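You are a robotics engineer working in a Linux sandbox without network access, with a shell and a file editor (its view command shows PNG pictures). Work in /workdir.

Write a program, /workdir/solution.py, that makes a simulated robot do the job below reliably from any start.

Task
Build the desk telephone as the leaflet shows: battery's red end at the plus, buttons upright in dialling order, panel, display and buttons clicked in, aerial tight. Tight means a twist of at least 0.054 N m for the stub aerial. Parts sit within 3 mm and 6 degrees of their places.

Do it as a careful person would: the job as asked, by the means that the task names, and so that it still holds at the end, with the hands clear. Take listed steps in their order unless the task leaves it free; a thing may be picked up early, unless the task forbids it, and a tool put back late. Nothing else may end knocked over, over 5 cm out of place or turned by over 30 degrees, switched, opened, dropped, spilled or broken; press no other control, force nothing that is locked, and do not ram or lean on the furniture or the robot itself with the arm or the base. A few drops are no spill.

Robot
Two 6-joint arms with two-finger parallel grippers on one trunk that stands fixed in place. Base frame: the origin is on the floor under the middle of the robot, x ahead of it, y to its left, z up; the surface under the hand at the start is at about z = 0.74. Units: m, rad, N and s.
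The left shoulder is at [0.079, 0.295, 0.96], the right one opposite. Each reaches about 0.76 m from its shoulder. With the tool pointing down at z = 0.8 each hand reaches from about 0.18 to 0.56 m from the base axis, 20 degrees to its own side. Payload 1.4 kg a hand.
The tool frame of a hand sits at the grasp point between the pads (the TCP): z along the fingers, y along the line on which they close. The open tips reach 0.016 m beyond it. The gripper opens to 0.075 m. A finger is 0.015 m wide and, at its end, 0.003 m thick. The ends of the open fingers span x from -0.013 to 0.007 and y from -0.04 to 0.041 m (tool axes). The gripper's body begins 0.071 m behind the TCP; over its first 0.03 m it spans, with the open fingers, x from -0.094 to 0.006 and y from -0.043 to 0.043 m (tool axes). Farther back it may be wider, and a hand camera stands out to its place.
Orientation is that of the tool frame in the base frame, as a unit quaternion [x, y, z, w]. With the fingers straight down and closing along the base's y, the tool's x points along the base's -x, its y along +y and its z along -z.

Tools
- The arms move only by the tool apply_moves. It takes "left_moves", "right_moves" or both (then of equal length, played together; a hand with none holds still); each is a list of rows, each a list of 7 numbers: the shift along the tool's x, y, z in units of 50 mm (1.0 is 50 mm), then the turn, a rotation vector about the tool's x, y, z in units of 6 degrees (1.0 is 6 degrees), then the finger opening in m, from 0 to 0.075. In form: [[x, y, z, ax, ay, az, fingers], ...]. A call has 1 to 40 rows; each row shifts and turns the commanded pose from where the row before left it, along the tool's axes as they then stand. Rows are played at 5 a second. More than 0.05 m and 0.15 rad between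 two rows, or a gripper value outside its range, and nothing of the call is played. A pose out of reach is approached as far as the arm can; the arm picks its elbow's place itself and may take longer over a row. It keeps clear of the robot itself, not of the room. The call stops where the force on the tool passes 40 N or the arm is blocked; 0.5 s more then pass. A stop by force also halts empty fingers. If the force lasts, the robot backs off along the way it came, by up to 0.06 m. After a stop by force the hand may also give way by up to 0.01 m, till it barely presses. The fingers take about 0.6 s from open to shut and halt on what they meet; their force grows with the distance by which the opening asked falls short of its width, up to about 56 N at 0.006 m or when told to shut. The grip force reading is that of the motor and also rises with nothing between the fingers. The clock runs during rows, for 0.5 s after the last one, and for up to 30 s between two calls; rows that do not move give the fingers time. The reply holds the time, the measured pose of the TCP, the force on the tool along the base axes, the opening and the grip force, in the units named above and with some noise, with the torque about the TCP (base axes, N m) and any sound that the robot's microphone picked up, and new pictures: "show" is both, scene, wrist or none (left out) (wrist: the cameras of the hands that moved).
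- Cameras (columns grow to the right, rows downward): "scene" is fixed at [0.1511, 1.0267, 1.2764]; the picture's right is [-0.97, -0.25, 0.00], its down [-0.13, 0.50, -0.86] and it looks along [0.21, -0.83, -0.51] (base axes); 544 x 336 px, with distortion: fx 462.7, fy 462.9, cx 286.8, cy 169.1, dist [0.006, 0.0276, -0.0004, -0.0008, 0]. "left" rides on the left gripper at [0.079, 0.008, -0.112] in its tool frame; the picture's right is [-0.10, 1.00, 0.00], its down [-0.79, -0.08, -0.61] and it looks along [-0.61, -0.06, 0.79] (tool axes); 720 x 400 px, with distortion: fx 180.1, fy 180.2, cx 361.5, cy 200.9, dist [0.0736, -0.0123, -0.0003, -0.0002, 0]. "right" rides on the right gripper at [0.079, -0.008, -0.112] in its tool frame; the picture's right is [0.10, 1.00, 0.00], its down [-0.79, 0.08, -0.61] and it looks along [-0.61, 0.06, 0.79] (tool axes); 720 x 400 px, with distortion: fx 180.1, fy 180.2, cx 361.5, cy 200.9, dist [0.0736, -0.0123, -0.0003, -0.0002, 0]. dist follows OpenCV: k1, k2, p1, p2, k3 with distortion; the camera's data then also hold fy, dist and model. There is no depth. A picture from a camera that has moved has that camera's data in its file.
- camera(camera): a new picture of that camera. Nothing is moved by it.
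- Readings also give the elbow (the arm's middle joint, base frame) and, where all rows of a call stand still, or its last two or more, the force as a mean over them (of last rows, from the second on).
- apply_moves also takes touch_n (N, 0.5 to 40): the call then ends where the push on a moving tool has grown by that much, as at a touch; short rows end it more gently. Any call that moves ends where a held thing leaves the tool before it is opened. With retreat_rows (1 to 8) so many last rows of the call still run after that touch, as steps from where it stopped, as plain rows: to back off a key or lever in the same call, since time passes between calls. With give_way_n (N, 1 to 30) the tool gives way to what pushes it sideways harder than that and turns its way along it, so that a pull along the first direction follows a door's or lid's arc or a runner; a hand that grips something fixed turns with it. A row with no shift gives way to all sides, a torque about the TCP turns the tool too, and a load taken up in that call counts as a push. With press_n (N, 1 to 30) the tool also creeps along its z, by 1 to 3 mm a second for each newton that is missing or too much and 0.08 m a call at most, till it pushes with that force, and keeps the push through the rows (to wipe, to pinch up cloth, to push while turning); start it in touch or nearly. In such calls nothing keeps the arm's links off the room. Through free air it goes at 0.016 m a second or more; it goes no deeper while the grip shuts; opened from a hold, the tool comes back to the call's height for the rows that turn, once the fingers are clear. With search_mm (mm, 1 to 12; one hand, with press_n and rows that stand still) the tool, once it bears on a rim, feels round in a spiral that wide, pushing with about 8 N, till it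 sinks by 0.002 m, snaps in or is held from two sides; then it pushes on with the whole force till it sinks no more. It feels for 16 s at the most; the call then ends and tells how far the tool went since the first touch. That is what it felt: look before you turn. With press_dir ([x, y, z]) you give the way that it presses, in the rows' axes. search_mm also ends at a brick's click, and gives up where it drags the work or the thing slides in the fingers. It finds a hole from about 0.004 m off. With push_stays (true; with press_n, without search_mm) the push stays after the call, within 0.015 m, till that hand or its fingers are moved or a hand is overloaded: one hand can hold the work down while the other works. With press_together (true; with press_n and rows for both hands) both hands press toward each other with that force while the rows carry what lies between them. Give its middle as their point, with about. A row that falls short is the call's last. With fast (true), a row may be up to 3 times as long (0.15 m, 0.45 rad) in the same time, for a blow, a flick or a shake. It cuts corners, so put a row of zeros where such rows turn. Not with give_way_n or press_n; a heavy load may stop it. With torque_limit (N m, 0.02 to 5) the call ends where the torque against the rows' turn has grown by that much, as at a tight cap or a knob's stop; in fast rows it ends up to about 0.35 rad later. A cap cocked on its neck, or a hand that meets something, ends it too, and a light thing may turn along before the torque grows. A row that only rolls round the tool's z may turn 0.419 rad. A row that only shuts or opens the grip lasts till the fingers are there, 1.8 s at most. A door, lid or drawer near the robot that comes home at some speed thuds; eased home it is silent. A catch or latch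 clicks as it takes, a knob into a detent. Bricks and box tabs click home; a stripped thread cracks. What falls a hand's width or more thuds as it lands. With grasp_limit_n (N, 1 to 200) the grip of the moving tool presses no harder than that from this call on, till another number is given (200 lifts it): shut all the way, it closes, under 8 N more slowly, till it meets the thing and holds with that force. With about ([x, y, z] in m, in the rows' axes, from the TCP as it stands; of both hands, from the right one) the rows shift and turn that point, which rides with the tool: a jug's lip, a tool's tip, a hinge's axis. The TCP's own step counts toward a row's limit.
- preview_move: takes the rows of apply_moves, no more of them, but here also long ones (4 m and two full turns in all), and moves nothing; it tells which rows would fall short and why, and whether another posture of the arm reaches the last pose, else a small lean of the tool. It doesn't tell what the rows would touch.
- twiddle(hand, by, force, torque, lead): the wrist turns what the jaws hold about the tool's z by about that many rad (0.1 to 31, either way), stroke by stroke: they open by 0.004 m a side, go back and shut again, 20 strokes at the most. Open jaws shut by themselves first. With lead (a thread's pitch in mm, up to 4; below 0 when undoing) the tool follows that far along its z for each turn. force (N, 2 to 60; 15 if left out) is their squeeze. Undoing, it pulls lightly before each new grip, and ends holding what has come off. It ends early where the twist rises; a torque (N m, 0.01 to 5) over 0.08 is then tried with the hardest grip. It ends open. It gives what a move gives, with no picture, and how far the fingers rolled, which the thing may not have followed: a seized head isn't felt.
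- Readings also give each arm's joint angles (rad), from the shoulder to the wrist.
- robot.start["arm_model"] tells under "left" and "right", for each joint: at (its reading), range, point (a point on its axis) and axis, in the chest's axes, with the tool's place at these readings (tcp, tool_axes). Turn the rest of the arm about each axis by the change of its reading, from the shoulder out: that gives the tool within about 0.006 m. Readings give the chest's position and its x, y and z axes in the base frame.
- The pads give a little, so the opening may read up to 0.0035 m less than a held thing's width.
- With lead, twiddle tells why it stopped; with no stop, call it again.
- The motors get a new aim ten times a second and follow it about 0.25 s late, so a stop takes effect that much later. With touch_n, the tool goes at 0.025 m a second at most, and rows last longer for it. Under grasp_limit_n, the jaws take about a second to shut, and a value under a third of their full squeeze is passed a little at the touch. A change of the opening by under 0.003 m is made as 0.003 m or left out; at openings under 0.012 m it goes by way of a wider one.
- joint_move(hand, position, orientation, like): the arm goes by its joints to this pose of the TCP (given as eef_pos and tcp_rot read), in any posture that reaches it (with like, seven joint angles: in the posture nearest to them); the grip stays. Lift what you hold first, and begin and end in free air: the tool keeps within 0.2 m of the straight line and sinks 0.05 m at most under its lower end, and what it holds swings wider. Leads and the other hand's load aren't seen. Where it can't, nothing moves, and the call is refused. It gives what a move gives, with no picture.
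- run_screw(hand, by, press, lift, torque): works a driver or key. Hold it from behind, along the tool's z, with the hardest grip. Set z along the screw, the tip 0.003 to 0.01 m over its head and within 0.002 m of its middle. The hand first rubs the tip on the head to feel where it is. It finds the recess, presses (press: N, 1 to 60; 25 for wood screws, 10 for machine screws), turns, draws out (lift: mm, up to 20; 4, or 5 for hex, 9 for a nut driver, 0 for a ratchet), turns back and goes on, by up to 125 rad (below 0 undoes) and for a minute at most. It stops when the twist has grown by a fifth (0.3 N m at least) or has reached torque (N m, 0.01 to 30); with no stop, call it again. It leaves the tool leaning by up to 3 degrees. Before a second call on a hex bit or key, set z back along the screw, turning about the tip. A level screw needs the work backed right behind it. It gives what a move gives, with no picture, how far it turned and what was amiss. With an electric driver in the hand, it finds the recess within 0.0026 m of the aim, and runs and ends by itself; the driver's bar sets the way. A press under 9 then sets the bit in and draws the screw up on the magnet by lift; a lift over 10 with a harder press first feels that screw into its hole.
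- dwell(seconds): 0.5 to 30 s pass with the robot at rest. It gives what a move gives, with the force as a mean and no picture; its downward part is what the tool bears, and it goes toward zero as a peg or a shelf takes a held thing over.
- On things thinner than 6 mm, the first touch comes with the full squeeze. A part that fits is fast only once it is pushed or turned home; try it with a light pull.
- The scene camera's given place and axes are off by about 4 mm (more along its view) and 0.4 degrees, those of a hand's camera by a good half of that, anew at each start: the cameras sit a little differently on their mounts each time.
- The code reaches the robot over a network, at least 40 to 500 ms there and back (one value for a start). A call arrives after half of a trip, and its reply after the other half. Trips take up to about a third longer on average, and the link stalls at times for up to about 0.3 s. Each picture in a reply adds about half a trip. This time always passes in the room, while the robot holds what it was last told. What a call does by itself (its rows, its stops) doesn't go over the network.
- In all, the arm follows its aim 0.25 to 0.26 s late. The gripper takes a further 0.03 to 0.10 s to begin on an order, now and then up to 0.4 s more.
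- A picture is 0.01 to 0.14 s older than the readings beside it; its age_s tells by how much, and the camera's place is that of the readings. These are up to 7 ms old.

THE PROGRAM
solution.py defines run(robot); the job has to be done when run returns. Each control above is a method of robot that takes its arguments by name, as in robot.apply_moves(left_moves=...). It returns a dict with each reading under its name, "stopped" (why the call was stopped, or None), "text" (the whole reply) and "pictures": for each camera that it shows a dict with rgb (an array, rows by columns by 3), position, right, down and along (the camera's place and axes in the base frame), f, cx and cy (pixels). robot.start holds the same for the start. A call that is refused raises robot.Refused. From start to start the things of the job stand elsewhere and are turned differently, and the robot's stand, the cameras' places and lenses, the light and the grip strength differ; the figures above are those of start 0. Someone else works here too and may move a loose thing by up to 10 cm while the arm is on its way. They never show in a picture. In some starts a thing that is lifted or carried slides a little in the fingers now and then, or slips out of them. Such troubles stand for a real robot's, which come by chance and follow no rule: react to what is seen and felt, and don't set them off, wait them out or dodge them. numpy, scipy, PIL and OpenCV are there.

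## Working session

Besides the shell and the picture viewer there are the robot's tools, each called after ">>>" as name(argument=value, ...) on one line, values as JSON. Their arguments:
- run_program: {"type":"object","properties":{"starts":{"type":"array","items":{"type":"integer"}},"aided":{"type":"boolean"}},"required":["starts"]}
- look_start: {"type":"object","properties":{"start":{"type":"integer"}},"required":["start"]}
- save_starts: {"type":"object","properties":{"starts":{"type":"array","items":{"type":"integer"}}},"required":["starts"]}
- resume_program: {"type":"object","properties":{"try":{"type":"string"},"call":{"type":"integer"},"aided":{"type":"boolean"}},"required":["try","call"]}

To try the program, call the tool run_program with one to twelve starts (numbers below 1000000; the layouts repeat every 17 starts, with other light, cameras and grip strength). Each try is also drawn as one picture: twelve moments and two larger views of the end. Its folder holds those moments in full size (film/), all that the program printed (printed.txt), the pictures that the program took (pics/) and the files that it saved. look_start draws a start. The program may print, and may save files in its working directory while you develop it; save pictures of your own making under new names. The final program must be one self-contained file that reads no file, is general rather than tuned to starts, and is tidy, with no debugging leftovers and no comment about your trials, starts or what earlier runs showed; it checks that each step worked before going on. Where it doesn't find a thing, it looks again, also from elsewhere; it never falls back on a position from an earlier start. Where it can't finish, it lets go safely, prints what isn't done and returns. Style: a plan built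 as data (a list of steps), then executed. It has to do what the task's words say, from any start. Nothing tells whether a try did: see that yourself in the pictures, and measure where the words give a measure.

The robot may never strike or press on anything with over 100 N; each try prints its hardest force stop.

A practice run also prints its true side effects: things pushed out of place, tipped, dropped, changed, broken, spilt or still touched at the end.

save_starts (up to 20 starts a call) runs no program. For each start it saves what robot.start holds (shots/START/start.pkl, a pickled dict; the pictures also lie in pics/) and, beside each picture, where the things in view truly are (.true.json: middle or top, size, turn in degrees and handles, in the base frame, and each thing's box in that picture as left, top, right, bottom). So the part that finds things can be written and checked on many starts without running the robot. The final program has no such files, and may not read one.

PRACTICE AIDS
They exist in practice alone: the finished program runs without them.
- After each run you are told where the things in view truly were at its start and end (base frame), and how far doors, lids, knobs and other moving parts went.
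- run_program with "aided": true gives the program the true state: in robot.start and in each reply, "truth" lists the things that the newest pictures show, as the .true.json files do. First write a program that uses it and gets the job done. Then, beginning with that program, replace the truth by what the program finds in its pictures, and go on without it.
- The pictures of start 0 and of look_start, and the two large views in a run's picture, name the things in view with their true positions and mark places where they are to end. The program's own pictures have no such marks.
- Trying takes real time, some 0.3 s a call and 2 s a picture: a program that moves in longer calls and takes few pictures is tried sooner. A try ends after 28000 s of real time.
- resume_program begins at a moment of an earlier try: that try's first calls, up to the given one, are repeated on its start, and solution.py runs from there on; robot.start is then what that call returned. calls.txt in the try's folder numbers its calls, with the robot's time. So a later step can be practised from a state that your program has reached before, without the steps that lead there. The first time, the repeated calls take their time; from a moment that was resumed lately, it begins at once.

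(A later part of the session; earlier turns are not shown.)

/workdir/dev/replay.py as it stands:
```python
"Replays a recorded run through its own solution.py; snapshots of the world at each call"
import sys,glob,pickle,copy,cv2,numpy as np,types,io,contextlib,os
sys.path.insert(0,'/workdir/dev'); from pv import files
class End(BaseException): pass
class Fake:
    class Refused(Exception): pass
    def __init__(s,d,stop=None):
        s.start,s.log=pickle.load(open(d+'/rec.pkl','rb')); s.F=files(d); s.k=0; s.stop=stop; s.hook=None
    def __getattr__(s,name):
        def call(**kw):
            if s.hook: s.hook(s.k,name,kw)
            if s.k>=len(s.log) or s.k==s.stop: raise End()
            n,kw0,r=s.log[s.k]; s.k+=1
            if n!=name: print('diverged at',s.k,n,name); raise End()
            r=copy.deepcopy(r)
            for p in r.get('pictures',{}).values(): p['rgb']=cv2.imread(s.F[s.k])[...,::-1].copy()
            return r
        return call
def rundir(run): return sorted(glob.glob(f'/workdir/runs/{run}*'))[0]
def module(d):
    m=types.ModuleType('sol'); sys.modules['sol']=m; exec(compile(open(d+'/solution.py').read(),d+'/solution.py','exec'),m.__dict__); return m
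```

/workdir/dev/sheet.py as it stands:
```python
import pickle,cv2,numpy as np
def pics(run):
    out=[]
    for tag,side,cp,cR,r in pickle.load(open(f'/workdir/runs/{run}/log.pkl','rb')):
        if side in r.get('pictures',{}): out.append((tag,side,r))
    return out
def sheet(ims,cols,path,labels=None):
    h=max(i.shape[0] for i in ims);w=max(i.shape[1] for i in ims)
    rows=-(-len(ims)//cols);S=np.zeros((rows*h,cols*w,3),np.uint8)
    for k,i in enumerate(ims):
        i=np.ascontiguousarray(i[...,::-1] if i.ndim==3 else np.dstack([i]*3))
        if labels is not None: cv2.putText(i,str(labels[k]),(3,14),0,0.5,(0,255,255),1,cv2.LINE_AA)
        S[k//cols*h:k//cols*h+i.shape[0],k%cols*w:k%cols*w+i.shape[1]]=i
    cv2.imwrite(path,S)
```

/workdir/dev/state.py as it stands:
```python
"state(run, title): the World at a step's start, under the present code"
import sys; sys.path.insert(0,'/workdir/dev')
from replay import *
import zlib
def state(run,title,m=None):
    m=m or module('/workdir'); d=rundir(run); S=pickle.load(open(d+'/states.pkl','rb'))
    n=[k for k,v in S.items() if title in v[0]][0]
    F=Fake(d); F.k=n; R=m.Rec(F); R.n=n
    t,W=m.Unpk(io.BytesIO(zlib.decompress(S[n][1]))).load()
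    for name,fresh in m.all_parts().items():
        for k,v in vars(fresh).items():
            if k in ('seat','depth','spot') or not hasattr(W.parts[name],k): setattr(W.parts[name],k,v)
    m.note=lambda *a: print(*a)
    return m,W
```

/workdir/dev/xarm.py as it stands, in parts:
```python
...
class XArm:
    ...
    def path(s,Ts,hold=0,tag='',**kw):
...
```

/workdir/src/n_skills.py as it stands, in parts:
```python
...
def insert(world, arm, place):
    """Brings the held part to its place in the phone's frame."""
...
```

```bash
cd /workdir; cat src/d_view.py | sed -n 95,257p; cat > /tmp/t.py <<'E'
import sys,time; sys.path.insert(0,'/workdir/dev')
from state import *
from snap import overlay
from sheet import sheet
import inspect
print(inspect.getsource(sheet))
E
python /tmp/t.py
```

```text
        return unit(np.c_[flat, np.ones(len(flat))]) @ self.T[:3, :3].T

    def shows(self, points):
        """Which points lie in the picture and are not behind the gripper."""
        u, v = np.moveaxis(self.project(points), -1, 0)
        rows, columns = self.blocked.shape
        inside = (u > 4) & (v > 4) & (u < columns - 5) & (v < rows - 5)
        return inside & (self.blocked[(v * inside).astype(int), (u * inside).astype(int)] == 0)

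    def hidden(self, points, but=()):
        hidden = np.zeros(len(points), bool)
        for body in self.blockers:
            if not any(body is other for other in but):
                back = inverse(body.T)
                hidden |= body.shape.hides(apply(back, self.T[:3, 3]), apply(back, points), 0.3 * MM)
        return hidden

    def sample(self, points, image=None):
        pixels = self.project(points).astype(np.float32)
        return cv2.remap(self.smooth if image is None else image, pixels, None, cv2.INTER_CUBIC,
                         borderMode=cv2.BORDER_REPLICATE)

    def seen(self, body, but=()):
        """The indices of a body's edge points that should show."""
        shape = body.shape
        eye = apply(inverse(body.T), self.T[:3, 3])
        index = np.flatnonzero(shape.facing(eye))
        index = index[self.shows(apply(body.T, shape.points[index]))]
        index = index[~shape.hides(eye, shape.points[index])]
        return index[~self.hidden(apply(body.T, shape.points[index]), (body, *but))]

    def profiles(self, body, index, reach, image=None):
        """Looks across a body's edges, `reach` pixels to either side, in half pixels."""
        points = apply(body.T, body.shape.points[index])
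        pixels = self.project(points)
        rates = np.stack([self.project(points + 1e-5 * axis) - pixels for axis in np.eye(3)], -1) / 1e-5
        along = np.einsum("nij,nj->ni", rates, body.shape.tangents[index] @ body.T[:3, :3].T)
        density = np.minimum(1.0, np.linalg.norm(along, axis=1) * body.shape.spacing * MM / 2.5)
        along = unit(along)
        across = along[:, ::-1] * [-1, 1]
        offsets = np.arange(-np.ceil(reach) - 2.5, np.ceil(reach) + 2.6, 0.5)
        spots = pixels[:, None] + offsets[:, None] * across[:, None]
        profile = sum(cv2.remap(self.smooth if image is None else image, (spots + k * along[:, None]).astype(np.float32),
                                None, cv2.INTER_CUBIC, borderMode=cv2.BORDER_REPLICATE) for k in (-1, 0, 1)) / 3
        profile = profile.reshape(len(points), len(offsets), -1)
        step = np.linalg.norm(profile[:, 5:-3] - profile[:, 3:-5], axis=2)
        light = profile.mean(2)
        ridge = 2 * light[:, 4:-4] - light[:, :-8] - light[:, 8:]
        is_line = body.shape.kind[index, None] == LINE
        response = np.where(is_line, ridge, step)
        before, here, after = response[:, :-2], response[:, 1:-1], response[:, 2:]
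        contrast = np.where(is_line, light[:, 5:-5] - np.maximum(light[:, 1:-9], light[:, 9:-1]), here)
        contrast = np.maximum(contrast, 0) / (4 + 0.05 * np.abs(light[:, 5:-5]))
        strength = ((here > before) & (here >= after)) * contrast ** 2 / (1 + contrast ** 2)
        place = offsets[5:-5] + np.clip(0.25 * (before - after) / np.minimum(before - 2 * here + after, -1e-6), -.25, .25)
        return Profiles(points, density * body.shape.weight[index], np.einsum("ni,nij->nj", across, rates), place,
                        strength, contrast)

    def edges(self, body, index, width, image=None):
        """For edge points: the points, the pixels to the likeliest edge across them, its strength, their shares
        and the pixels across per metre."""
        found = self.profiles(body, index, 2 * width, image)
        best = np.arange(len(index)), (found.strength * (1 + 0.15 * np.log1p(found.contrast))
                                       * np.exp(-0.5 * (found.place / width) ** 2)).argmax(1)
        return found.points, found.place[best], found.strength[best], found.share, found.rate


def agreement(views, body, changes, reach):
    """How much of a body's edges lies on the pictures' edges after each of many nudges about its middle, of up to
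    `reach` mm, and how much edge there was to see."""
    scores, amount = np.zeros(len(changes)), 1e-6
    for view in views:
        index = view.seen(body)
        if len(index):
            found = view.profiles(body, index, 2 * reach + 2)
            soft = np.pad(found.strength, ((0, 0), (3, 3)))
            soft = np.max([np.roll(soft, k, axis=1) * np.exp(-0.2 * k * k) for k in range(-2, 3)], axis=0)
            rates, amount = np.c_[found.rate, np.cross(found.points - body.middle, found.rate)], amount + found.share.sum()
            for some in np.array_split(np.arange(len(changes)), len(changes) // 500 + 1):
                columns = np.clip(np.rint(2 * rates @ changes[some].T) + soft.shape[1] // 2, 0, soft.shape[1] - 1)
                scores[some] += found.share @ np.take_along_axis(soft, columns.astype(int), 1)
    return scores, amount


def snap(views, body, reach):
    """The level nudge, up to `reach` mm, that lays most of a body's edges on the pictures' edges.

    Also returns by how much that raises their share, and how much edge there was to see.
    """
    steps = np.arange(-reach, reach + 1) * MM
    turns = steps[abs(steps) < min(reach - 0.5, 600 / reach ** 2) * MM] / body.shape.radius
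    changes = grid(steps, steps, [0], [0], [0], turns)
    scores, amount = agreement(views, body, changes, reach)
    distances = np.hypot(np.linalg.norm(changes[:, :2], axis=1), changes[:, 5] * body.shape.radius)
    best = np.argmax(scores / amount - 0.05 * distances / (reach * MM))
    change = lever(pose(body.middle), body.T) @ changes[best]
    return change, (scores[best] - scores[distances < 1.1 * MM].max()) / amount, amount


def adjust(views, bodies, widths, channel=None, believed=None):
    """Moves the doubtful ones among views and bodies till the bodies' edges lie on the pictures' edges.

    Each of them gets `sure`, the covariance that is left. Returns, for each body, the share of its
    edges that the pictures bear out and how much edge there was to see.
    """
    free = [item for item in (*views, *bodies) if item.doubt is not None]
    slots = {id(item): slice(6 * k, 6 * k + 6) for k, item in enumerate(free)}
    believed = [(believed or {}).get(item, item.T) for item in free]
    prior = block_diag(*[np.linalg.inv(item.doubt) for item in free]) if free else np.zeros((0, 0))
    information, visible = prior, {}
    for round_, width in enumerate(widths):
        rows, offsets, weights, shares, owners = [np.zeros((0, len(prior)))], [[]], [[]], [[]], [[]]
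        for view, (k, body) in itertools.product(views, enumerate(bodies)):
            if round_ % 3 == 0:
                visible[id(view), k] = view.seen(body)
            if len(visible[id(view), k]):
                points, offset, strength, share, rate = view.edges(body, visible[id(view), k], width,
                                                                   channel and channel(view))
                row = np.zeros((len(points), len(prior)))
                for item, sign in ((view, -1), (body, 1)):
                    if item.doubt is not None:
                        row[:, slots[id(item)]] = sign * np.c_[rate, np.cross(points - item.T[:3, 3], rate)]
                for gathered, new in zip((rows, offsets, weights, shares, owners),
                                         (row, offset, strength * share, share, np.full(len(points), k))):
                    gathered.append(new)
        rows, offsets, weights, shares, owners = map(np.concatenate, (rows, offsets, weights, shares, owners))
        pull = prior @ np.concatenate([[]] + [gap(T, item.T) for T, item in zip(believed, free)])
        step = np.zeros(len(prior))
        for tolerance in (1.0, 0.7, 0.5, 0.5):
            trust = weights / (1 + ((offsets - rows @ step) / (tolerance * width)) ** 2) ** 2 / (0.5 * width) ** 2
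            information = prior + rows.T @ (rows * trust[:, None])
            step = np.linalg.solve(information, pull + rows.T @ (trust * offsets))
        for item in free:
            item.T = nudge(item.T, step[slots[id(item)]])
    covariance = np.linalg.inv(information)
    for item in free:
        item.sure = covariance[slots[id(item)], slots[id(item)]]
    borne = weights * np.exp(-0.5 * ((offsets - rows @ step) / 0.6) ** 2)
    amounts = np.bincount(owners.astype(int), shares, len(bodies))
    return np.bincount(owners.astype(int), borne, len(bodies)) / (amounts + 1e-6), amounts


def overlap(view, mat, doubt):
    """The nudge of the camera, within its doubt, that lays the mat's outline most tightly round the picture's blue."""
    random = np.random.default_rng(0)
    v, u = random.integers(view.blocked.shape, size=(9000, 2)).T
    v, u = v[view.blocked[v, u] == 0], u[view.blocked[v, u] == 0]
    vote = 1.15 * ramp(view.blue[v, u] / np.percentile(view.blue[v, u], 97), 0.4, 0.6) - 0.15
    rays, middle, scatter = view.rays(np.c_[u, v]).T.astype(np.float32), np.zeros(6), doubt
    for _ in range(14):
        changes = middle + random.standard_normal((160, 6)) @ np.linalg.cholesky(scatter).T
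        turned = Rotation.from_rotvec(changes[:, 3:]).as_matrix().astype(np.float32) @ rays
        eyes = (view.T[:3, 3] + changes[:, :3] - mat.T[:3, 3]).astype(np.float32)[..., None]
        hits = abs(eyes[:, :2] + turned[:, :2] * eyes[:, 2:] / np.maximum(-turned[:, 2:], 1e-3))
        scores = ((hits[:, 0] < mat.shape.high[0]) & (hits[:, 1] < mat.shape.high[1])) @ vote
        best = changes[np.argsort((changes @ np.linalg.inv(doubt) * changes).sum(1) - scores)[:24]]
        scatter = 0.2 * scatter + 0.8 * (best - middle).T @ (best - middle) / len(best)
        middle = best.mean(0)
    return middle


def grid(*axes):
    return np.array(list(itertools.product(*axes)), float)
def sheet(ims,cols,path,labels=None):
    h=max(i.shape[0] for i in ims);w=max(i.shape[1] for i in ims)
    rows=-(-len(ims)//cols);S=np.zeros((rows*h,cols*w,3),np.uint8)
    for k,i in enumerate(ims):
        i=np.ascontiguousarray(i[...,::-1] if i.ndim==3 else np.dstack([i]*3))
        if labels is not None: cv2.putText(i,str(labels[k]),(3,14),0,0.5,(0,255,255),1,cv2.LINE_AA)
        S[k//cols*h:k//cols*h+i.shape[0],k%cols*w:k%cols*w+i.shape[1]]=i
    cv2.imwrite(path,S)
```

```bash
cd /workdir; ls; ls dev src; wc -l src/*.py; cat dev/mk.sh; cat src/c_chain.py src/h_arm.py
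```

```text
__pycache__
dev
old
pics
runs
shots
solution.py
src
start0
tools_truth.py
dev:
ba.py
ba0.py
calls.py
data.py
ex1.py
ex10.py
ex11.py
ex12.py
ex2.py
ex3.py
ex4.py
ex5.py
ex6.py
ex7.py
ex8.py
ex9.py
exlib.py
g_collect.py
g_collect8.py
g_make.py
grips.py
harness.py
held_collect.py
ins.py
kin0.py
known0.py
lib0.py
load.py
mk.sh
models.py
n.sh
pv.py
replay.py
resume.sh
save.sh
sheet.py
snap.py
state.py
t_drift.py
t_drift2.py
t_find.py
t_held.py
t_held2.py
t_lag.py
t_lag2.py
t_look.py
t_over.py
t_plan.py
t_rails.py
t_read.py
t_sup.py
t_why.py
t_why2.py
t_why3.py
track.py
tw_lib.py
tw_lib2.py
v5.py
vis0.py
x_aer.py
xarm.py

src:
a_geo.py
b_shape.py
c_chain.py
d_view.py
e_hand.py
f_calib.py
g_parts.py
h_arm.py
i_room.py
j_world.py
k_find.py
ka_read.py
l_route.py
m_look.py
n_skills.py
o_plan.py
    84 src/a_geo.py
   129 src/b_shape.py
    71 src/c_chain.py
   257 src/d_view.py
    53 src/e_hand.py
    99 src/f_calib.py
   235 src/g_parts.py
   196 src/h_arm.py
    53 src/i_room.py
   242 src/j_world.py
   140 src/k_find.py
   140 src/ka_read.py
   150 src/l_route.py
   194 src/m_look.py
   316 src/n_skills.py
    88 src/o_plan.py
  2447 total
#!/bin/bash
# mk.sh [dev files]: development build;  mk.sh final: the clean one
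cd /workdir
if [ "$1" = final ]; then cat src/*.py | grep -v '#D$' > solution.py
else cat src/*.py > solution.py; printf '\n\nmain = run\n' >> solution.py; cat "$@" dev/harness.py >> solution.py; fi
python -m py_compile solution.py


# ---------------------------------------------------------------- the arm's kinematics

JOINTS = [0, 1, 3, 4, 5, 6]


def turns_about(axis, point, angles):
    """The poses that turn by each of the angles about a line."""
    K = np.cross(np.eye(3), axis)
    angles = np.asarray(angles)[..., None, None]
    T = np.zeros(angles.shape[:-2] + (4, 4))
    T[..., :3, :3] = np.eye(3) + np.sin(angles) * K + (1 - np.cos(angles)) * (K @ K)
    T[..., :3, 3] = point - T[..., :3, :3] @ point
    T[..., 3, 3] = 1
    return T


class Chain:
    """A swivel, three parallel hinges and a wrist of two joints, laid out at the posture `home`."""

    home = np.array([0, 0, 0, 0, np.pi / 2, 0])

    def __init__(self, model, chest):
        self.low, self.high = np.array(model["range"])[JOINTS].T
        points = apply(chest, np.array(model["point"])[JOINTS])
        axes = unit(np.array(model["axis"])[JOINTS] @ chest[:3, :3].T)
        tool = chest @ pose(model["tcp"], Rotation.from_matrix(np.array(model["tool_axes"]).T).as_matrix())
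        for j, change in enumerate(self.home - np.array(model["at"])[JOINTS]):
            T = turns_about(axes[j], points[j], change)
            points[j:], axes[j:], tool = apply(T, points[j:]), axes[j:] @ T[:3, :3].T, T @ tool
        self.points, self.axes, self.tool = points, axes, tool
        self.wrist = points[5] + axes[5] * (axes[5] @ (points[4] - points[5]))

    def links(self, q):
        """How each link has moved from home, for one posture or many."""
        frames = [np.eye(4)]
        for j in range(6):
            frames.append(frames[-1] @ turns_about(self.axes[j], self.points[j], q[..., j] - self.home[j]))
        return frames

    def forward(self, q):
        return self.links(q)[-1] @ self.tool

    def solve(self, T):
        """Joint angles for tool poses, and how far (rad) they are from the nearest limit: below 0 out of reach."""
        def planar(v):
            return v[..., 0] + 1j * v[..., 2]

        moved = T @ inverse(self.tool)
        wrist = moved[..., :3, :3] @ self.wrist + moved[..., :3, 3] - self.points[0]
        azimuth = np.arctan2(wrist[..., 1], wrist[..., 0])
        turn = turns_about(UP, np.zeros(3), -azimuth)[..., :3, :3] @ moved[..., :3, :3]
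        pointing = turn @ self.axes[5]
        side = np.cross(self.axes[4], self.axes[5])
        lean = np.angle(planar(self.axes[5]) / planar(pointing))
        shoulder, elbow, hinge = planar(self.points[1:4])
        upper, fore = elbow - shoulder, hinge - elbow
        span = (np.hypot(wrist[..., 0], wrist[..., 1]) + 1j * wrist[..., 2] + planar(self.points[0]) - shoulder
                - (planar(self.wrist) - hinge) * np.exp(-1j * lean))
        cosine = (abs(span) ** 2 - abs(upper) ** 2 - abs(fore) ** 2) / (2 * abs(upper) * abs(fore))
        bend = np.arccos(np.clip(cosine, -1, 1))
        q3 = np.angle(fore / upper) + bend
        q2 = np.angle((upper + fore * np.exp(-1j * q3)) / span)
        across = np.einsum("...ji,...j->...i", turn, turns_about(self.axes[1], np.zeros(3), lean)[..., :3, :3]
                           @ self.axes[4])
        q = np.stack([azimuth * self.axes[0, 2], q2, q3, wrap(lean - q2 - q3, 2 * np.pi),
                      np.pi / 2 + np.arcsin(np.clip(pointing[..., 1] * side[1], -1, 1)),
                      np.arctan2(across @ side, across @ self.axes[4])], axis=-1)
        room = np.minimum(q - self.low, self.high - q).min(-1)
        return q, np.minimum(room, np.where(cosine < 1, 0.5 * bend - 0.15, -0.15 - (cosine - 1)))


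# ---------------------------------------------------------------- moving an arm

RESTS = {"left": flat_pose(0.24, 0.45, 1.0, 30) @ spin("y", 180), "right": shift(0.25, -0.31, 1.0) @ spin("y", 180)}
SWAYS = [(3, 0), (-3, 0), (0, 3), (0, -3), (4, -3), (4, 3), (-4, 3), (-4, -3)]  # mm along the tool's x and y


class Trouble(Exception):
    """A step did not go as it should."""


class Halted(Trouble):
    """A move was stopped on its way."""


class Sounds(list):
    """The words for what has been heard since a part was last taken up."""

    @property
    def clicked(self):
        return self.count("snap") + self.count("click") > self.count("pop")


def tool_reading(reply, side):
    return pose(reply[side + "_eef_pos"], Rotation.from_quat(reply[side + "_tcp_rot"]).as_matrix())


class Arm:
    """One arm. `T` is where its tool truly is; `read` and `aim` are its measured and its commanded pose.

    The part that is `held` by its `grip` lies at `hold` in the tool's frame, where pictures show it with `clearness`.
    """

    def __init__(self, robot, side, sounds):
        start = robot.start
        self.robot, self.side, self.sounds = robot, side, sounds
        self.chain = Chain(start["arm_model"][side], pose(start["chest position"], np.array(start["chest axes"]).T))
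        self.calibration = Calibration(self.chain)
        self.take(start)
        self.aim, self.opening = self.read, OPEN
        self.mount = inverse(self.read) @ View(start["pictures"][side]).T
        self.held = self.hold = self.grip = self.clearness = None

    def take(self, reply):
        self.reply = reply
        self.read = tool_reading(reply, self.side)
        self.sounds += re.findall("[a-z]+", reply.get("heard") or "")
        self.width = reply[self.side + "_width"]
        self.push = reply.get(self.side + "_mean force", reply[self.side + "_force"])[2]

    @property
    def T(self):
        return self.calibration.truth(self.read)[0]

    @property
    def holding(self):
        return self.held is not None and self.width > max(self.held.kind.widths[self.grip] - 0.006, 0.0012)

    def own_view(self, view):
        """A picture of this hand's camera in the tool's frame, where only the gripper hides anything."""
        own = view.from_hand(self.mount)
        own.blockers = [Body(gripper(round(self.width / MM)), np.eye(4))]
        return own

    def fit_held(self, view, hold, doubt=None):
        """Fits the held part to a picture, given how it may lie off a hold, about the pinch. Also returns the support."""
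        pinch = lever(shift(z=TIP / 2), hold)
        body = Body(self.held.shape, hold, None if doubt is None else pinch @ doubt @ pinch.T)
        support = adjust([self.own_view(view)], [body], (1,) if doubt is None else (3, 2, 1.5, 1, 1))[0][0]
        return body.T, support

    def watch_held(self, view):
        """Keeps the known hold unless the picture clearly shows that the part has slid or pivoted between the jaws.

        Returns whether the part shows at all.
        """
        own, shape, before = self.own_view(view), self.held.shape, self.fit_held(view, self.hold)[1]
        downward = np.r_[self.T[2, :3] * [1, 0, 1], 0, 0, 0] * 2 * MM
        hold, after = self.fit_held(view, self.hold, spread(0.3, [0.4, 2, 0.4]) + np.outer(downward, downward))
        if after < 0.75 * self.clearness:
            slides, options = grid(range(-10, 11), [0], range(-6, 13), [0], [0], [0]) * MM, []
            for pitch in range(-40, 41, 5):
                body = Body(shape, shift(z=TIP / 2) @ spin("y", pitch) @ shift(z=-TIP / 2) @ self.hold)
                scores, amount = agreement([own], body, slides, 12)
                options.append((scores.max() / amount, nudge(body.T, slides[scores.argmax()])))
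            for _, guess in sorted(options, key=lambda option: -option[0])[:3]:
                other, support = self.fit_held(view, guess, spread([1.5, 0.3, 1.5], [0.4, 3, 0.4]))
                hold, after = (other, support) if support > after + 0.1 else (hold, after)
        moved = own.project(apply(hold, shape.points)) - own.project(apply(self.hold, shape.points))
        note('      held %.2f -> %.2f' % (before, after), mmdeg(gap(hold, self.hold)), '%.2f' % ((after - before) * np.sqrt(2 * np.mean(moved ** 2))))  #D
        if after > before + 0.1 and (after - before) * np.sqrt(2 * np.mean(moved ** 2)) > 0.4:
            self.hold = hold
        return max(before, after) > min(0.3, 0.5 * self.clearness)

    def command(self, aims, rest=0, **options):
        """Leads the commanded pose through the aims, in straight lines, and stays for `rest` rows."""
        rows = []
        for aim in aims:
            start, change = self.aim, gap(aim, self.aim)
            count = int(max(1, np.ceil(np.linalg.norm(change[:3]) / 0.047), np.ceil(np.linalg.norm(change[3:]) / 0.14)))
            for k in range(count):
                step = inverse(self.aim) @ nudge(start, change * (k + 1) / count)
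                along, about = step[:3, 3].round(4), rotvec(step).round(4)
                rows.append([*(along / 0.05).tolist(), *(about / (6 * DEG)).tolist(), self.opening])
                self.aim = self.aim @ pose(along, rotation(about))
        rows += [[0, 0, 0, 0, 0, 0, self.opening]] * rest
        for first in range(0, len(rows), 40):
            self.take(self.robot.apply_moves(**{self.side + "_moves": rows[first:first + 40]}, **options))
            short = first + 40 >= len(rows) and np.linalg.norm(gap(self.aim, self.read)[:3]) > 0.05
            if self.reply["stopped"] or short:
                self.aim = self.read
                raise Halted(f"the {self.side} arm was held up: {self.reply['stopped'] or 'out of reach'}")
            if self.held and not self.holding:
                raise Trouble(f"the {self.held.name} has left the fingers")

    def mend_aim(self):
        """In free air: allows for rows that the robot has cut short, which leaves its aim about where the tool is."""
        lag = gap(self.aim, self.read)
        if np.linalg.norm(lag[:3]) > 0.011 or np.linalg.norm(lag[3:]) > 3.5 * DEG:
            note('   MEND', mmdeg(lag))  #D
            self.aim = self.read

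    def set_fingers(self, opening, rest=3):
        self.opening = float(np.clip(opening, 0, OPEN))
        self.command([], rest)

    def step(self, T, rise=0.0, rest=2):
        """Moves the aim by what lies between the tool and a true pose nearby.

        With `rise` it comes down from that far above, so that the joints' friction acts alike every time.
        """
        target = self.calibration.reading(T)
        if self.chain.solve(target)[1] < -0.12:
            raise Trouble(f"the {self.side} arm can't reach there")
        aim = nudge(self.aim, gap(target, self.read))
        if np.linalg.norm(gap(aim, target)[:3]) > 0.022:
            raise Trouble(f"something is in the {self.side} hand's way")
        self.command([shift(z=rise * share) @ aim for share in ((1, 1, 0.75, 0.5, 0.25, 0) if rise else (0,))], rest)

    def lift(self, height):
        goal = self.calibration.reading(shift(z=height) @ self.T)
        try:
            self.command([goal])
        except Halted:
            if self.held or "left the tool" not in str(self.reply["stopped"]):
                raise
            self.command([goal])

    def error(self, T, point):
        """By how much a point of the tool has still to move to be where it is at T."""
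        return apply(T, point) - apply(self.T, point)

    def settle(self, T, within=1.0, turn=1.0, point=(0, 0, TIP), tries=6):
        """Corrects till a point of the tool is `within` so many mm of where it is at T, and the tool within `turn`
        degrees. Returns whether it got there."""
        for attempt in range(tries + 1):
            error = self.error(T, point)
            askew = np.linalg.norm(gap(T, self.T)[3:]) > turn * DEG and attempt < tries / 2
            if not askew and np.linalg.norm(error * [1, 1, 0.5]) < within * MM * (1 + 0.1 * attempt):
                return True
            if attempt < tries:
                sideways = unit(np.cross(UP, self.T[:3, 3] - self.chain.points[0]))
                held_back = (error - sideways * (sideways @ error)) * (0.4 if np.linalg.norm(error) < 0.004 else 0)
                self.step(shift(*-held_back) @ (T if askew else shift(*error) @ self.T), 0.008)
                if self.push > 12:
                    raise Trouble(f"the {self.side} hand came down on something")
        return False

    def press(self, force):
        """Pushes down in steps, up to that force or till something clicks."""
        start, depth = self.aim, 0.0
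        downward = gap(self.calibration.reading(shift(z=-0.01) @ self.T), self.read) / 0.01
        while not self.sounds.clicked and self.push < force - 1 and depth < 0.035:
            depth += np.clip((force - self.push) / 3000, 0.0015, 0.004)
            self.command([nudge(start, downward * depth)], 3)
            note('      press %.1f' % (depth / MM), self.reply.get(self.side + '_mean force'), (self.T[:3, 3] / MM).round(1), extra(self.reply))  #D

    def feel(self, sunk):
        """Bears on what the held part has met, and sways to one side after another till the part has `sunk` in."""
        axes, swayed = spin("z", yaw_of(self.T))[:3, :2], np.zeros(3)
        self.press(8)
        for sway in SWAYS:
            if self.sounds.clicked or sunk():
                break
            self.command([shift(*axes @ sway * MM - swayed + (self.push - 7) / 2500 * UP) @ self.aim], 2)
            note('      sway', sway, self.reply.get(self.side + '_mean force'), (self.T[:3, 3] / MM).round(1), extra(self.reply))  #D
            swayed = axes @ sway * MM
            self.press(7)
        if swayed.any():
            self.command([shift(*-swayed / 2) @ self.aim], 2)

    def ease(self):
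        """Takes back most of a push, but never so much that the hand pulls."""
        if self.push > 5:
            self.command([nudge(self.read, gap(self.aim, self.read) * 4 / self.push)], 2)
```

```bash
cd /workdir; cat src/n_skills.py src/o_plan.py
```

```text
# ---------------------------------------------------------------- taking, setting down and fitting

TIGHT = 0.085  # the twist (N m) that the aerial is given, safely over the 0.054 asked for
THREAD = 6 * np.pi  # about how far (rad) it turns till then
RUN_UP = 4


def overlap_of(part, T, tool):
    """How far the fingers reach down past the top of a part at T."""
    return apply(T, part.shape.hull)[:, 2].max() - apply(tool, hand_points(0)[0])[:, 2].min()


def headroom(part, T, tool):
    """How far the tool has to rise for the fingers to be well above a part at T."""
    return max(HOVER, overlap_of(part, T, tool) + 0.02)


def roomy(world, arm, tool, opening):
    """An opening of the fingers, widened as far as they have room at that pose of the tool."""
    relief = world.relief(arm)
    free = np.array([relief.over("fine", tool[None], hand_points(round(opening / MM) + more)[0])[0]
                     for more in range(0, 21, 4)])
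    steps = np.argmin(np.r_[free > min(free[0] - 0.0002, 0.002), False])
    return min(OPEN, opening + 0.004 * max(steps - 2, 0))


def reach_for(world, arm, part, grip, opening):
    """Brings the open fingers round a lying part, with the tool at `grip` in the part's frame."""
    clear_way(world, arm)
    arm.opening = roomy(world, arm, part.T @ grip, opening)
    world.travel(arm, shift(z=headroom(part, part.T, part.T @ grip)) @ part.T @ grip)
    before = part.T
    support = world.refit(part, [world.look(arm)], as_before=True)
    note(' take', part.name, arm.side, 'lean %.0f' % angle_between(arm.T[:3, 2], -UP), 'sup %.2f' % support, mmdeg(gap(part.T, before)))  #D
    part.misses = 1
    if support < 0.45:
        part.T = before
        raise Trouble(f"the {part.name} is not where it was")
    goal = shift(z=0.0015 * (part.fumbles % 2)) @ part.T @ grip
    part.fumbles += 1
    above = shift(z=overlap_of(part, part.T, goal) + 0.002) @ goal
    arm.step(above)
    arm.settle(above, 2.0, 1.2)
    arm.step(goal)
    arm.settle(goal, 1.3, 1.5)


def take(world, part, hop):
    """Grips a lying part, learns how it sits in the fingers and lifts it a little."""
    arm, width, grip = hop.arm, part.kind.widths[hop.grip], part.kind.tools[hop.grip]
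    part.T = hop.start
    world.sounds.clear()
    reach_for(world, arm, part, grip, width + (0.03 if part.kind is AERIAL and part.T[2, 2] > 0.9 else 0.012))
    e = mmdeg(gap(arm.T, part.T @ grip))  #D
    arm.set_fingers(0, 4)
    if not -0.004 < arm.width - width < 0.0015:
        raise Trouble(f"the fingers missed the {part.name}")
    view = world.look(arm)
    off = gap(inverse(arm.T) @ part.T @ grip, np.eye(4)) * [1, 0, 1, 0, 1, 0]
    arm.held, arm.grip, arm.hold = part, hop.grip, nudge(np.eye(4), off) @ inverse(grip)
    level = np.r_[np.cross(arm.T[2, :3], [0, 1, 0]), 0, 0, 0] * 1.5 * MM
    H = arm.hold  #D
    upright = np.r_[arm.T[2, :3], 0, 0, 0] * np.sqrt(arm.calibration.truth(arm.read)[1][2, 2])
    arm.hold, arm.clearness = arm.fit_held(view, arm.hold,
                                           spread(0.3, 0.4) + np.outer(level, level) + np.outer(upright, upright))
    note('   grip', e, 'w %.1f' % (arm.width / MM), 'sup %.2f' % arm.clearness, mmdeg(gap(arm.hold, H)), 'sz %.2f' % (arm.calibration.truth(arm.read)[1][2, 2] ** .5 / MM))  #D
    if arm.clearness < 0.36 and part.fumbles < 3:
        let_go(world, arm, 0.012)
        raise Trouble(f"the {part.name} sits badly in the fingers")
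    part.fumbles = 0
    arm.lift(0.025)


def let_go(world, arm, spare):
    part = arm.held
    opening = max(arm.width, part.kind.widths[arm.grip]) + spare + 0.018 * (part.kind is AERIAL)
    opening = roomy(world, arm, arm.T, opening)
    arm.ease()
    arm.held = None
    arm.set_fingers(opening)
    arm.lift(headroom(part, arm.T @ arm.hold, arm.T))


def set_down(world, arm, tool):
    """Sets the held part down on the mat, with the tool about at that pose, and sees how it has come to lie."""
    part = arm.held

    def resting(T):
        return shift(z=MAT_TOP - apply(T @ arm.hold, part.shape.hull)[:, 2].min()) @ T

    world.travel(arm, shift(z=0.02) @ resting(tool))
    arm.watch_held(world.look(arm))
    arm.step(shift(z=0.004) @ resting(tool))
    arm.step(shift(z=-0.0005) @ resting(arm.T))
    note('   put', 'z %.1f' % ((arm.T[2, 3] - resting(arm.T)[2, 3]) / MM), arm.push, 'tilt %.0f' % angle_between((arm.T @ arm.hold)[:3, 2], UP))  #D
    part.T, part.raised, part.misses = laid_flat(part.shape, arm.T @ arm.hold), 0.0, 1
    part.trust(4)
    let_go(world, arm, 0.012)
    if part.T[2, 2] > 0.5:
        best = part.evidence.max(1, keepdims=True)
        part.evidence, part.margins = np.maximum(part.evidence, best - CERTAIN / 2), (0, 0)
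    view, before = world.look(arm), part.T
    support = world.refit(part, [view])
    part.misses = int(support < 0.5)
    note('   lies %.2f' % support, mmdeg(gap(part.T, before)))  #D


def turn_in_place(world, part):
    """Pinches a long part askew where no hand can take it squarely, and turns it to point at that hand's shoulder."""
    arms, kind, middle = list(world.arms.values()), part.kind, part.middle

    def about(degrees):
        return shift(*middle) @ spin("z", degrees) @ shift(*-middle)

    skews = np.repeat([-45, -35, -25, -15, 15, 25, 35, 45], len(kind.twins))
    poses = np.array([about(skew) for skew in skews]) @ part.T @ np.tile(kind.twins, (8, 1, 1))
    costs = np.array([effort(world, arm, world.relief(arm, but=[part]), kind, poses, 0.04) for arm in arms])
    costs += abs(skews[:, None]) / 100
    if not np.isfinite(costs.min()):
        raise Trouble(f"no hand can get at the {part.name}")
    a, k, grip = np.unravel_index(costs.argmin(), costs.shape)
    arm, outward = arms[a], middle - arms[a].chain.points[0]
    reach_for(world, arm, part, inverse(part.T) @ poses[k] @ kind.tools[grip], kind.widths[grip] + 0.04)
    arm.set_fingers(0, 5)
    turn = wrap(np.degrees(np.arctan2(outward[1], outward[0])) - yaw_of(arm.T), 180) + 0.2 * skews[k]
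    note('   turn', skews[k], turn, arm.width, kind.widths[grip])  #D
    part.lose(middle)
    part.fumbles, start = 0, arm.T
    for share in (0.3, 0.6, 0.9, 1):
        arm.step(shift(z=0.004 * (share < 1)) @ about(share * turn) @ start, rest=1)
    arm.set_fingers(arm.width + 0.02)
    arm.lift(0.05)


def insert(world, arm, place):
    """Brings the held part to its place in the phone's frame."""
    part, phone = arm.held, world.phone
    home = min(part.depth - 0.0022, 0.003)

    def above(height):
        return shift(z=height) @ phone.T @ place @ inverse(arm.hold)

    def sight(free=True):
        """Looks at the phone and the held part; returns how the part lies off its seat."""
        view = world.look(arm, free)
        if not arm.watch_held(view) and not world.sounds.clicked:
            raise Trouble(f"the {part.name} is no longer seen in the fingers")
        if free and phone.misses:
            raise Trouble("the base is not where it was")
        off = gap(view.T @ inverse(arm.mount) @ arm.hold, phone.T @ place)
        note('    sight off', mmdeg(off), 'push', arm.push)  #D
        return off

    world.travel(arm, above(part.depth + 0.016))
    sight()
    for attempt in range(5):
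        arm.step(above(part.depth + 0.005), 0.008 * (attempt > 0))
        sight()
        n = world.robot.n  #D
        arm.settle(above(part.depth + 0.003), 0.6, 0.8, arm.hold[:3, 3])
        note('    settled in', world.robot.n - n, mmdeg(gap(arm.T @ arm.hold, above(part.depth + 0.003) @ arm.hold)))  #D
        arm.step(shift(z=arm.error(above(part.depth - 0.0055), arm.hold[:3, 3])[2]) @ arm.T)
        note('    kin', mmdeg(gap(arm.T @ arm.hold, above(0) @ arm.hold)), extra(arm.reply))  #D
        arm.feel(lambda: arm.error(above(home), arm.hold[:3, 3])[2] > 0)
        off = sight(False)
        if world.sounds.clicked or off[2] < home + 0.0005 and np.hypot(*off[:2]) < 0.0045:
            return
        arm.lift(max(0.012, part.depth + 0.006 - off[2]))
    raise Trouble(f"the {part.name} does not go in")


def leave(world, part, arm):
    """Lets go of a part in its seat and makes sure, if need be from several sides, that it has stayed there."""
    phone = world.phone
    part.T, part.raised = phone.T @ part.seat, 0.0
    part.trust(3)
    let_go(world, arm, 0.007)
    views = [world.look(arm)]
    while True:
        part.T = phone.T @ part.seat
        support = world.refit(part, views, 4)
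        off = gap(part.T, phone.T @ part.seat)
        note('   done', part.name, '%.2f' % support, mmdeg(off), world.sounds)  #D
        if world.sounds.clicked or support > BORNE_OUT and np.linalg.norm(off[:3]) < 0.0027 and np.linalg.norm(off[3:]) < 5 * DEG:
            return
        view = look_at(world, part.middle[None], before=views) if len(views) < 3 else None
        if not view:
            part.misses = int(support < 0.5)
            raise Trouble(f"the {part.name} has not stayed in its seat")
        views.append(view)


def click_in(world, part):
    """Presses on a part in its seat with the shut fingertips till it clicks."""
    arms, poses = list(world.arms.values()), world.phone.T @ part.seat @ part.spot @ SPOT.twins
    reliefs = [world.relief(arm, but=[part]) for arm in arms]
    costs = np.array([effort(world, arm, relief, SPOT, poses, 0.0, True) for arm, relief in zip(arms, reliefs)])
    if not np.isfinite(costs.min()):
        raise Trouble(f"no hand can press on the {part.name}")
    a, twin, grip = np.unravel_index(costs.argmin(), costs.shape)
    arm, touch = arms[a], inverse(world.phone.T) @ poses[twin] @ SPOT.tools[grip]
    clear_way(world, arm)
    arm.opening = 0.0
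    world.travel(arm, shift(z=HOVER) @ world.phone.T @ touch)
    for force in (28, 35):
        world.look(arm)
        arm.step(shift(z=0.012) @ world.phone.T @ touch)
        arm.settle(shift(z=0.007) @ world.phone.T @ touch, 1.5, 3)
        arm.step(shift(z=-0.006) @ arm.T)
        arm.press(force)
        arm.lift(HOVER)
        if world.sounds.clicked:
            return
    raise Trouble(f"the {part.name} does not click in")


def widest_stroke(world, aerial):
    """The arm that has most room to turn the aerial, and its tool's poses in the phone's frame, in clockwise order."""
    arms, seats = list(world.arms.values()), (world.phone.T @ aerial.seat)[None]
    costs = np.array([stroke_efforts(world, arm, world.relief(arm), seats)[:, 0] for arm in arms])
    if not np.isfinite(costs.min()):
        raise Trouble("no hand can turn the aerial")
    a, span, twin = np.unravel_index(costs.argmin(), costs.shape)
    note('  strokes', arms[a].side, SPANS[span], costs.min())  #D
    first = aerial.seat @ AERIAL.twins[::-1][twin]
    return arms[a], [first @ spin("z", -degrees) @ AERIAL.tools[0] for degrees in np.arange(0, SPANS[span] + 1, 2.5)]


def stroke(world, arm, tools, lag):
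    """Grips the aerial afresh and turns it slowly through the tool's poses, but no farther than till it is tight.

    The open fingers first run up through a few of the poses, so that the joints' friction is steady when the twist is
    felt. `lag`, by which the aim has to lead there, is kept up to date. Returns how far (rad) the aerial has turned,
    and whether the twist stopped it.
    """
    phone = world.phone

    def aims(poses):
        return [nudge(arm.calibration.reading(phone.T @ tool), lag) for tool in poses]

    for _ in range(4):
        turn = wrap(yaw_of(arm.T) - yaw_of(phone.T @ tools[0]))
        arm.command(aims([tools[0] @ spin("z", -share * turn) for share in (0.75, 0.5, 0.25)] + tools[:RUN_UP + 1]))
        world.look(arm)
        error = arm.error(phone.T @ tools[RUN_UP], (0, 0, TIP))
        note('   run up', (error / MM).round(1))  #D
        if np.linalg.norm(error * [1, 1, 0.5]) < 0.002:
            break
        lag[:3] += 0.8 * error
    arm.set_fingers(0, 4)
    if abs(arm.width - AERIAL.widths[0]) > 0.004:
        raise Trouble("the fingers missed the aerial")
    start, stopped = arm.T, False
    t0 = arm.reply[arm.side + '_wrist_torque'][2]  #D
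    try:
        arm.command(aims(tools[RUN_UP + 1:]), torque_limit=TIGHT)
    except Halted:
        stopped = "torque" in str(arm.reply["stopped"])
    turned = wrap(yaw_of(start) - yaw_of(arm.T)) * DEG
    note('   stroke', '%.2f' % turned, '%.1f' % (world.parts['aerial'].screwed + turned), arm.width, t0, arm.reply[arm.side + '_wrist_torque'][2], arm.reply[arm.side + '_force'], str(arm.reply['stopped'])[:18], world.sounds)  #D
    arm.set_fingers(AERIAL.widths[0] + 0.018)
    return turned, stopped


def screw_on(world):
    """Turns the aerial down on its stud, stroke by stroke, till several fresh grips in a row can turn it no farther."""
    aerial, phone = world.parts["aerial"], world.phone
    account(world)
    arm, tools = widest_stroke(world, aerial)
    rise, middle = shift(z=headroom(aerial, aerial.seat, tools[0])), tools[len(tools) // 2]
    clear_way(world, arm)
    arm.opening = AERIAL.widths[0] + 0.03
    world.travel(arm, rise @ phone.T @ middle)
    world.look(arm)
    arm.step(rise @ phone.T @ middle)
    arm.step(phone.T @ middle)
    lag, balks = gap(arm.aim, arm.read), 0
    for _ in range(15 + 600 // (len(tools) - RUN_UP)):
        turned, stopped = stroke(world, arm, tools, lag)
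        aerial.screwed += turned
        balks = balks + 1 if stopped and turned < 0.2 else 0
        if balks >= (3 if aerial.screwed > THREAD - 1 else 6):
            return arm.lift(rise[2, 3])
    raise Trouble("the aerial does not come tight")


def put_aside(world, arm):
    """Sets the held part down at the nearest free place, or else where it was taken from."""
    part = arm.held
    arm.lift(0.025)
    tool, part.T = part.T @ inverse(arm.hold), arm.T @ arm.hold
    places = free_places(world, world.relief(None), part)
    if len(places):
        costs, grips = toppling(part.kind, effort(world, arm, world.relief(arm), part.kind, places, 0.012))
        costs = costs[:, arm.grip] + np.linalg.norm(places[:, :2, 3] - part.T[:2, 3], axis=1)
        if np.isfinite(costs.min()):
            tool = places[costs.argmin()] @ part.kind.tools[grips[costs.argmin(), arm.grip]]
    set_down(world, arm, tool)


def recover(world):
    """Frees the hands after trouble: what they still hold is set down, and what they have lost counts as astray."""
    for arm in world.arms.values():
        if arm.held and world.sounds.clicked:
            let_go(world, arm, 0.007)
        elif arm.holding:
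            put_aside(world, arm)
        elif arm.held:
            part, arm.held = arm.held, None
            part.lose(apply(arm.T @ arm.hold, part.shape.middle))
        if arm.T[2, 3] < MAT_TOP + 0.1:
            arm.ease()
            arm.set_fingers(max(arm.opening, arm.width + 0.008))
            arm.lift(0.04)


# ---------------------------------------------------------------- the job

def place_base(world):
    """Sets the base where the hands get at all its seats."""
    account(world)
    base, goal = world.phone, bench_place(world)
    for _ in range(4 * (goal is not None)):
        hop = first_hop(world, base, goal, False)
        take(world, base, hop)
        set_down(world, hop.arm, hop.end @ base.kind.tools[hop.grip if hop.release is None else hop.release])
        account(world)
        if hop.release is None:
            return


def seat_part(world, name):
    """Brings a part into its seat, by way of as many fresh grips as that takes."""
    for _ in range(8):
        account(world)
        if world.parts[name].kind is BUTTON:
            study(world, name)
        part = world.parts[name]
        try:
            hop = first_hop(world, part, world.phone.T @ part.seat)
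        except Stuck:
            turn_in_place(world, part)
            continue
        note('hop', name, '%.2f' % hop.cost, hop.release, np.round(part.margins))  #D
        place = inverse(world.phone.T) @ hop.end
        take(world, part, hop)
        if hop.release is None:
            insert(world, hop.arm, place)
            if part.spot is not None:
                hop.arm.press(24)
            return leave(world, part, hop.arm)
        set_down(world, hop.arm, hop.end @ part.kind.tools[hop.release])
    raise Trouble(f"the {name} does not come to lie as it is needed")


def fit(world, name):
    """Seats a part and, if it is of the sort that clicks in, sees that it does. Once it has, it is left alone."""
    if not world.sounds.clicked:
        seat_part(world, name)
    part = world.parts[name]
    if part.spot is not None and not world.sounds.clicked:
        click_in(world, part)
    world.join(part)


def withdraw(world):
    recover(world)
    for arm in world.arms.values():
        world.travel(arm, RESTS[arm.side])


Step = collections.namedtuple("Step", "title action arguments", defaults=[()])
PLAN = [Step("find the parts", survey), Step("set the base in place", place_base),
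        *(Step(f"fit the {name}", fit, (name,)) for name in ("speaker", "battery", "board", "panel", "display")),
        *(Step(f"fit button {key}", fit, ("button " + key,)) for key in ["call", *"123456789*0#"]),
        Step("stand the aerial on its stud", fit, ("aerial",)), Step("screw the aerial tight", screw_on),
        Step("lay the handset in its cradle", fit, ("handset",)), Step("take the hands clear", withdraw)]


def carry_out(world, step):
    """Tries a step a few times, freeing the hands in between. Returns whether it is done."""
    for attempt in range(6):
        world.daring = attempt // 2
        try:
            if attempt:
                recover(world)
            step.action(world, *step.arguments)
            return True
        except (Trouble, world.robot.Refused) as trouble:
            print(f"Trouble on the way to {step.title}: {trouble}.")
            note('TROUBLE', step.title, trouble)  #D
    return False


def run(robot):
    world = World(robot)
    for done, step in enumerate(PLAN):
        if not carry_out(world, step):
            carry_out(world, PLAN[-1])
            print("Not done:", "; ".join(step.title for step in PLAN[done:]))
            return
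    print("The telephone is built.")
```

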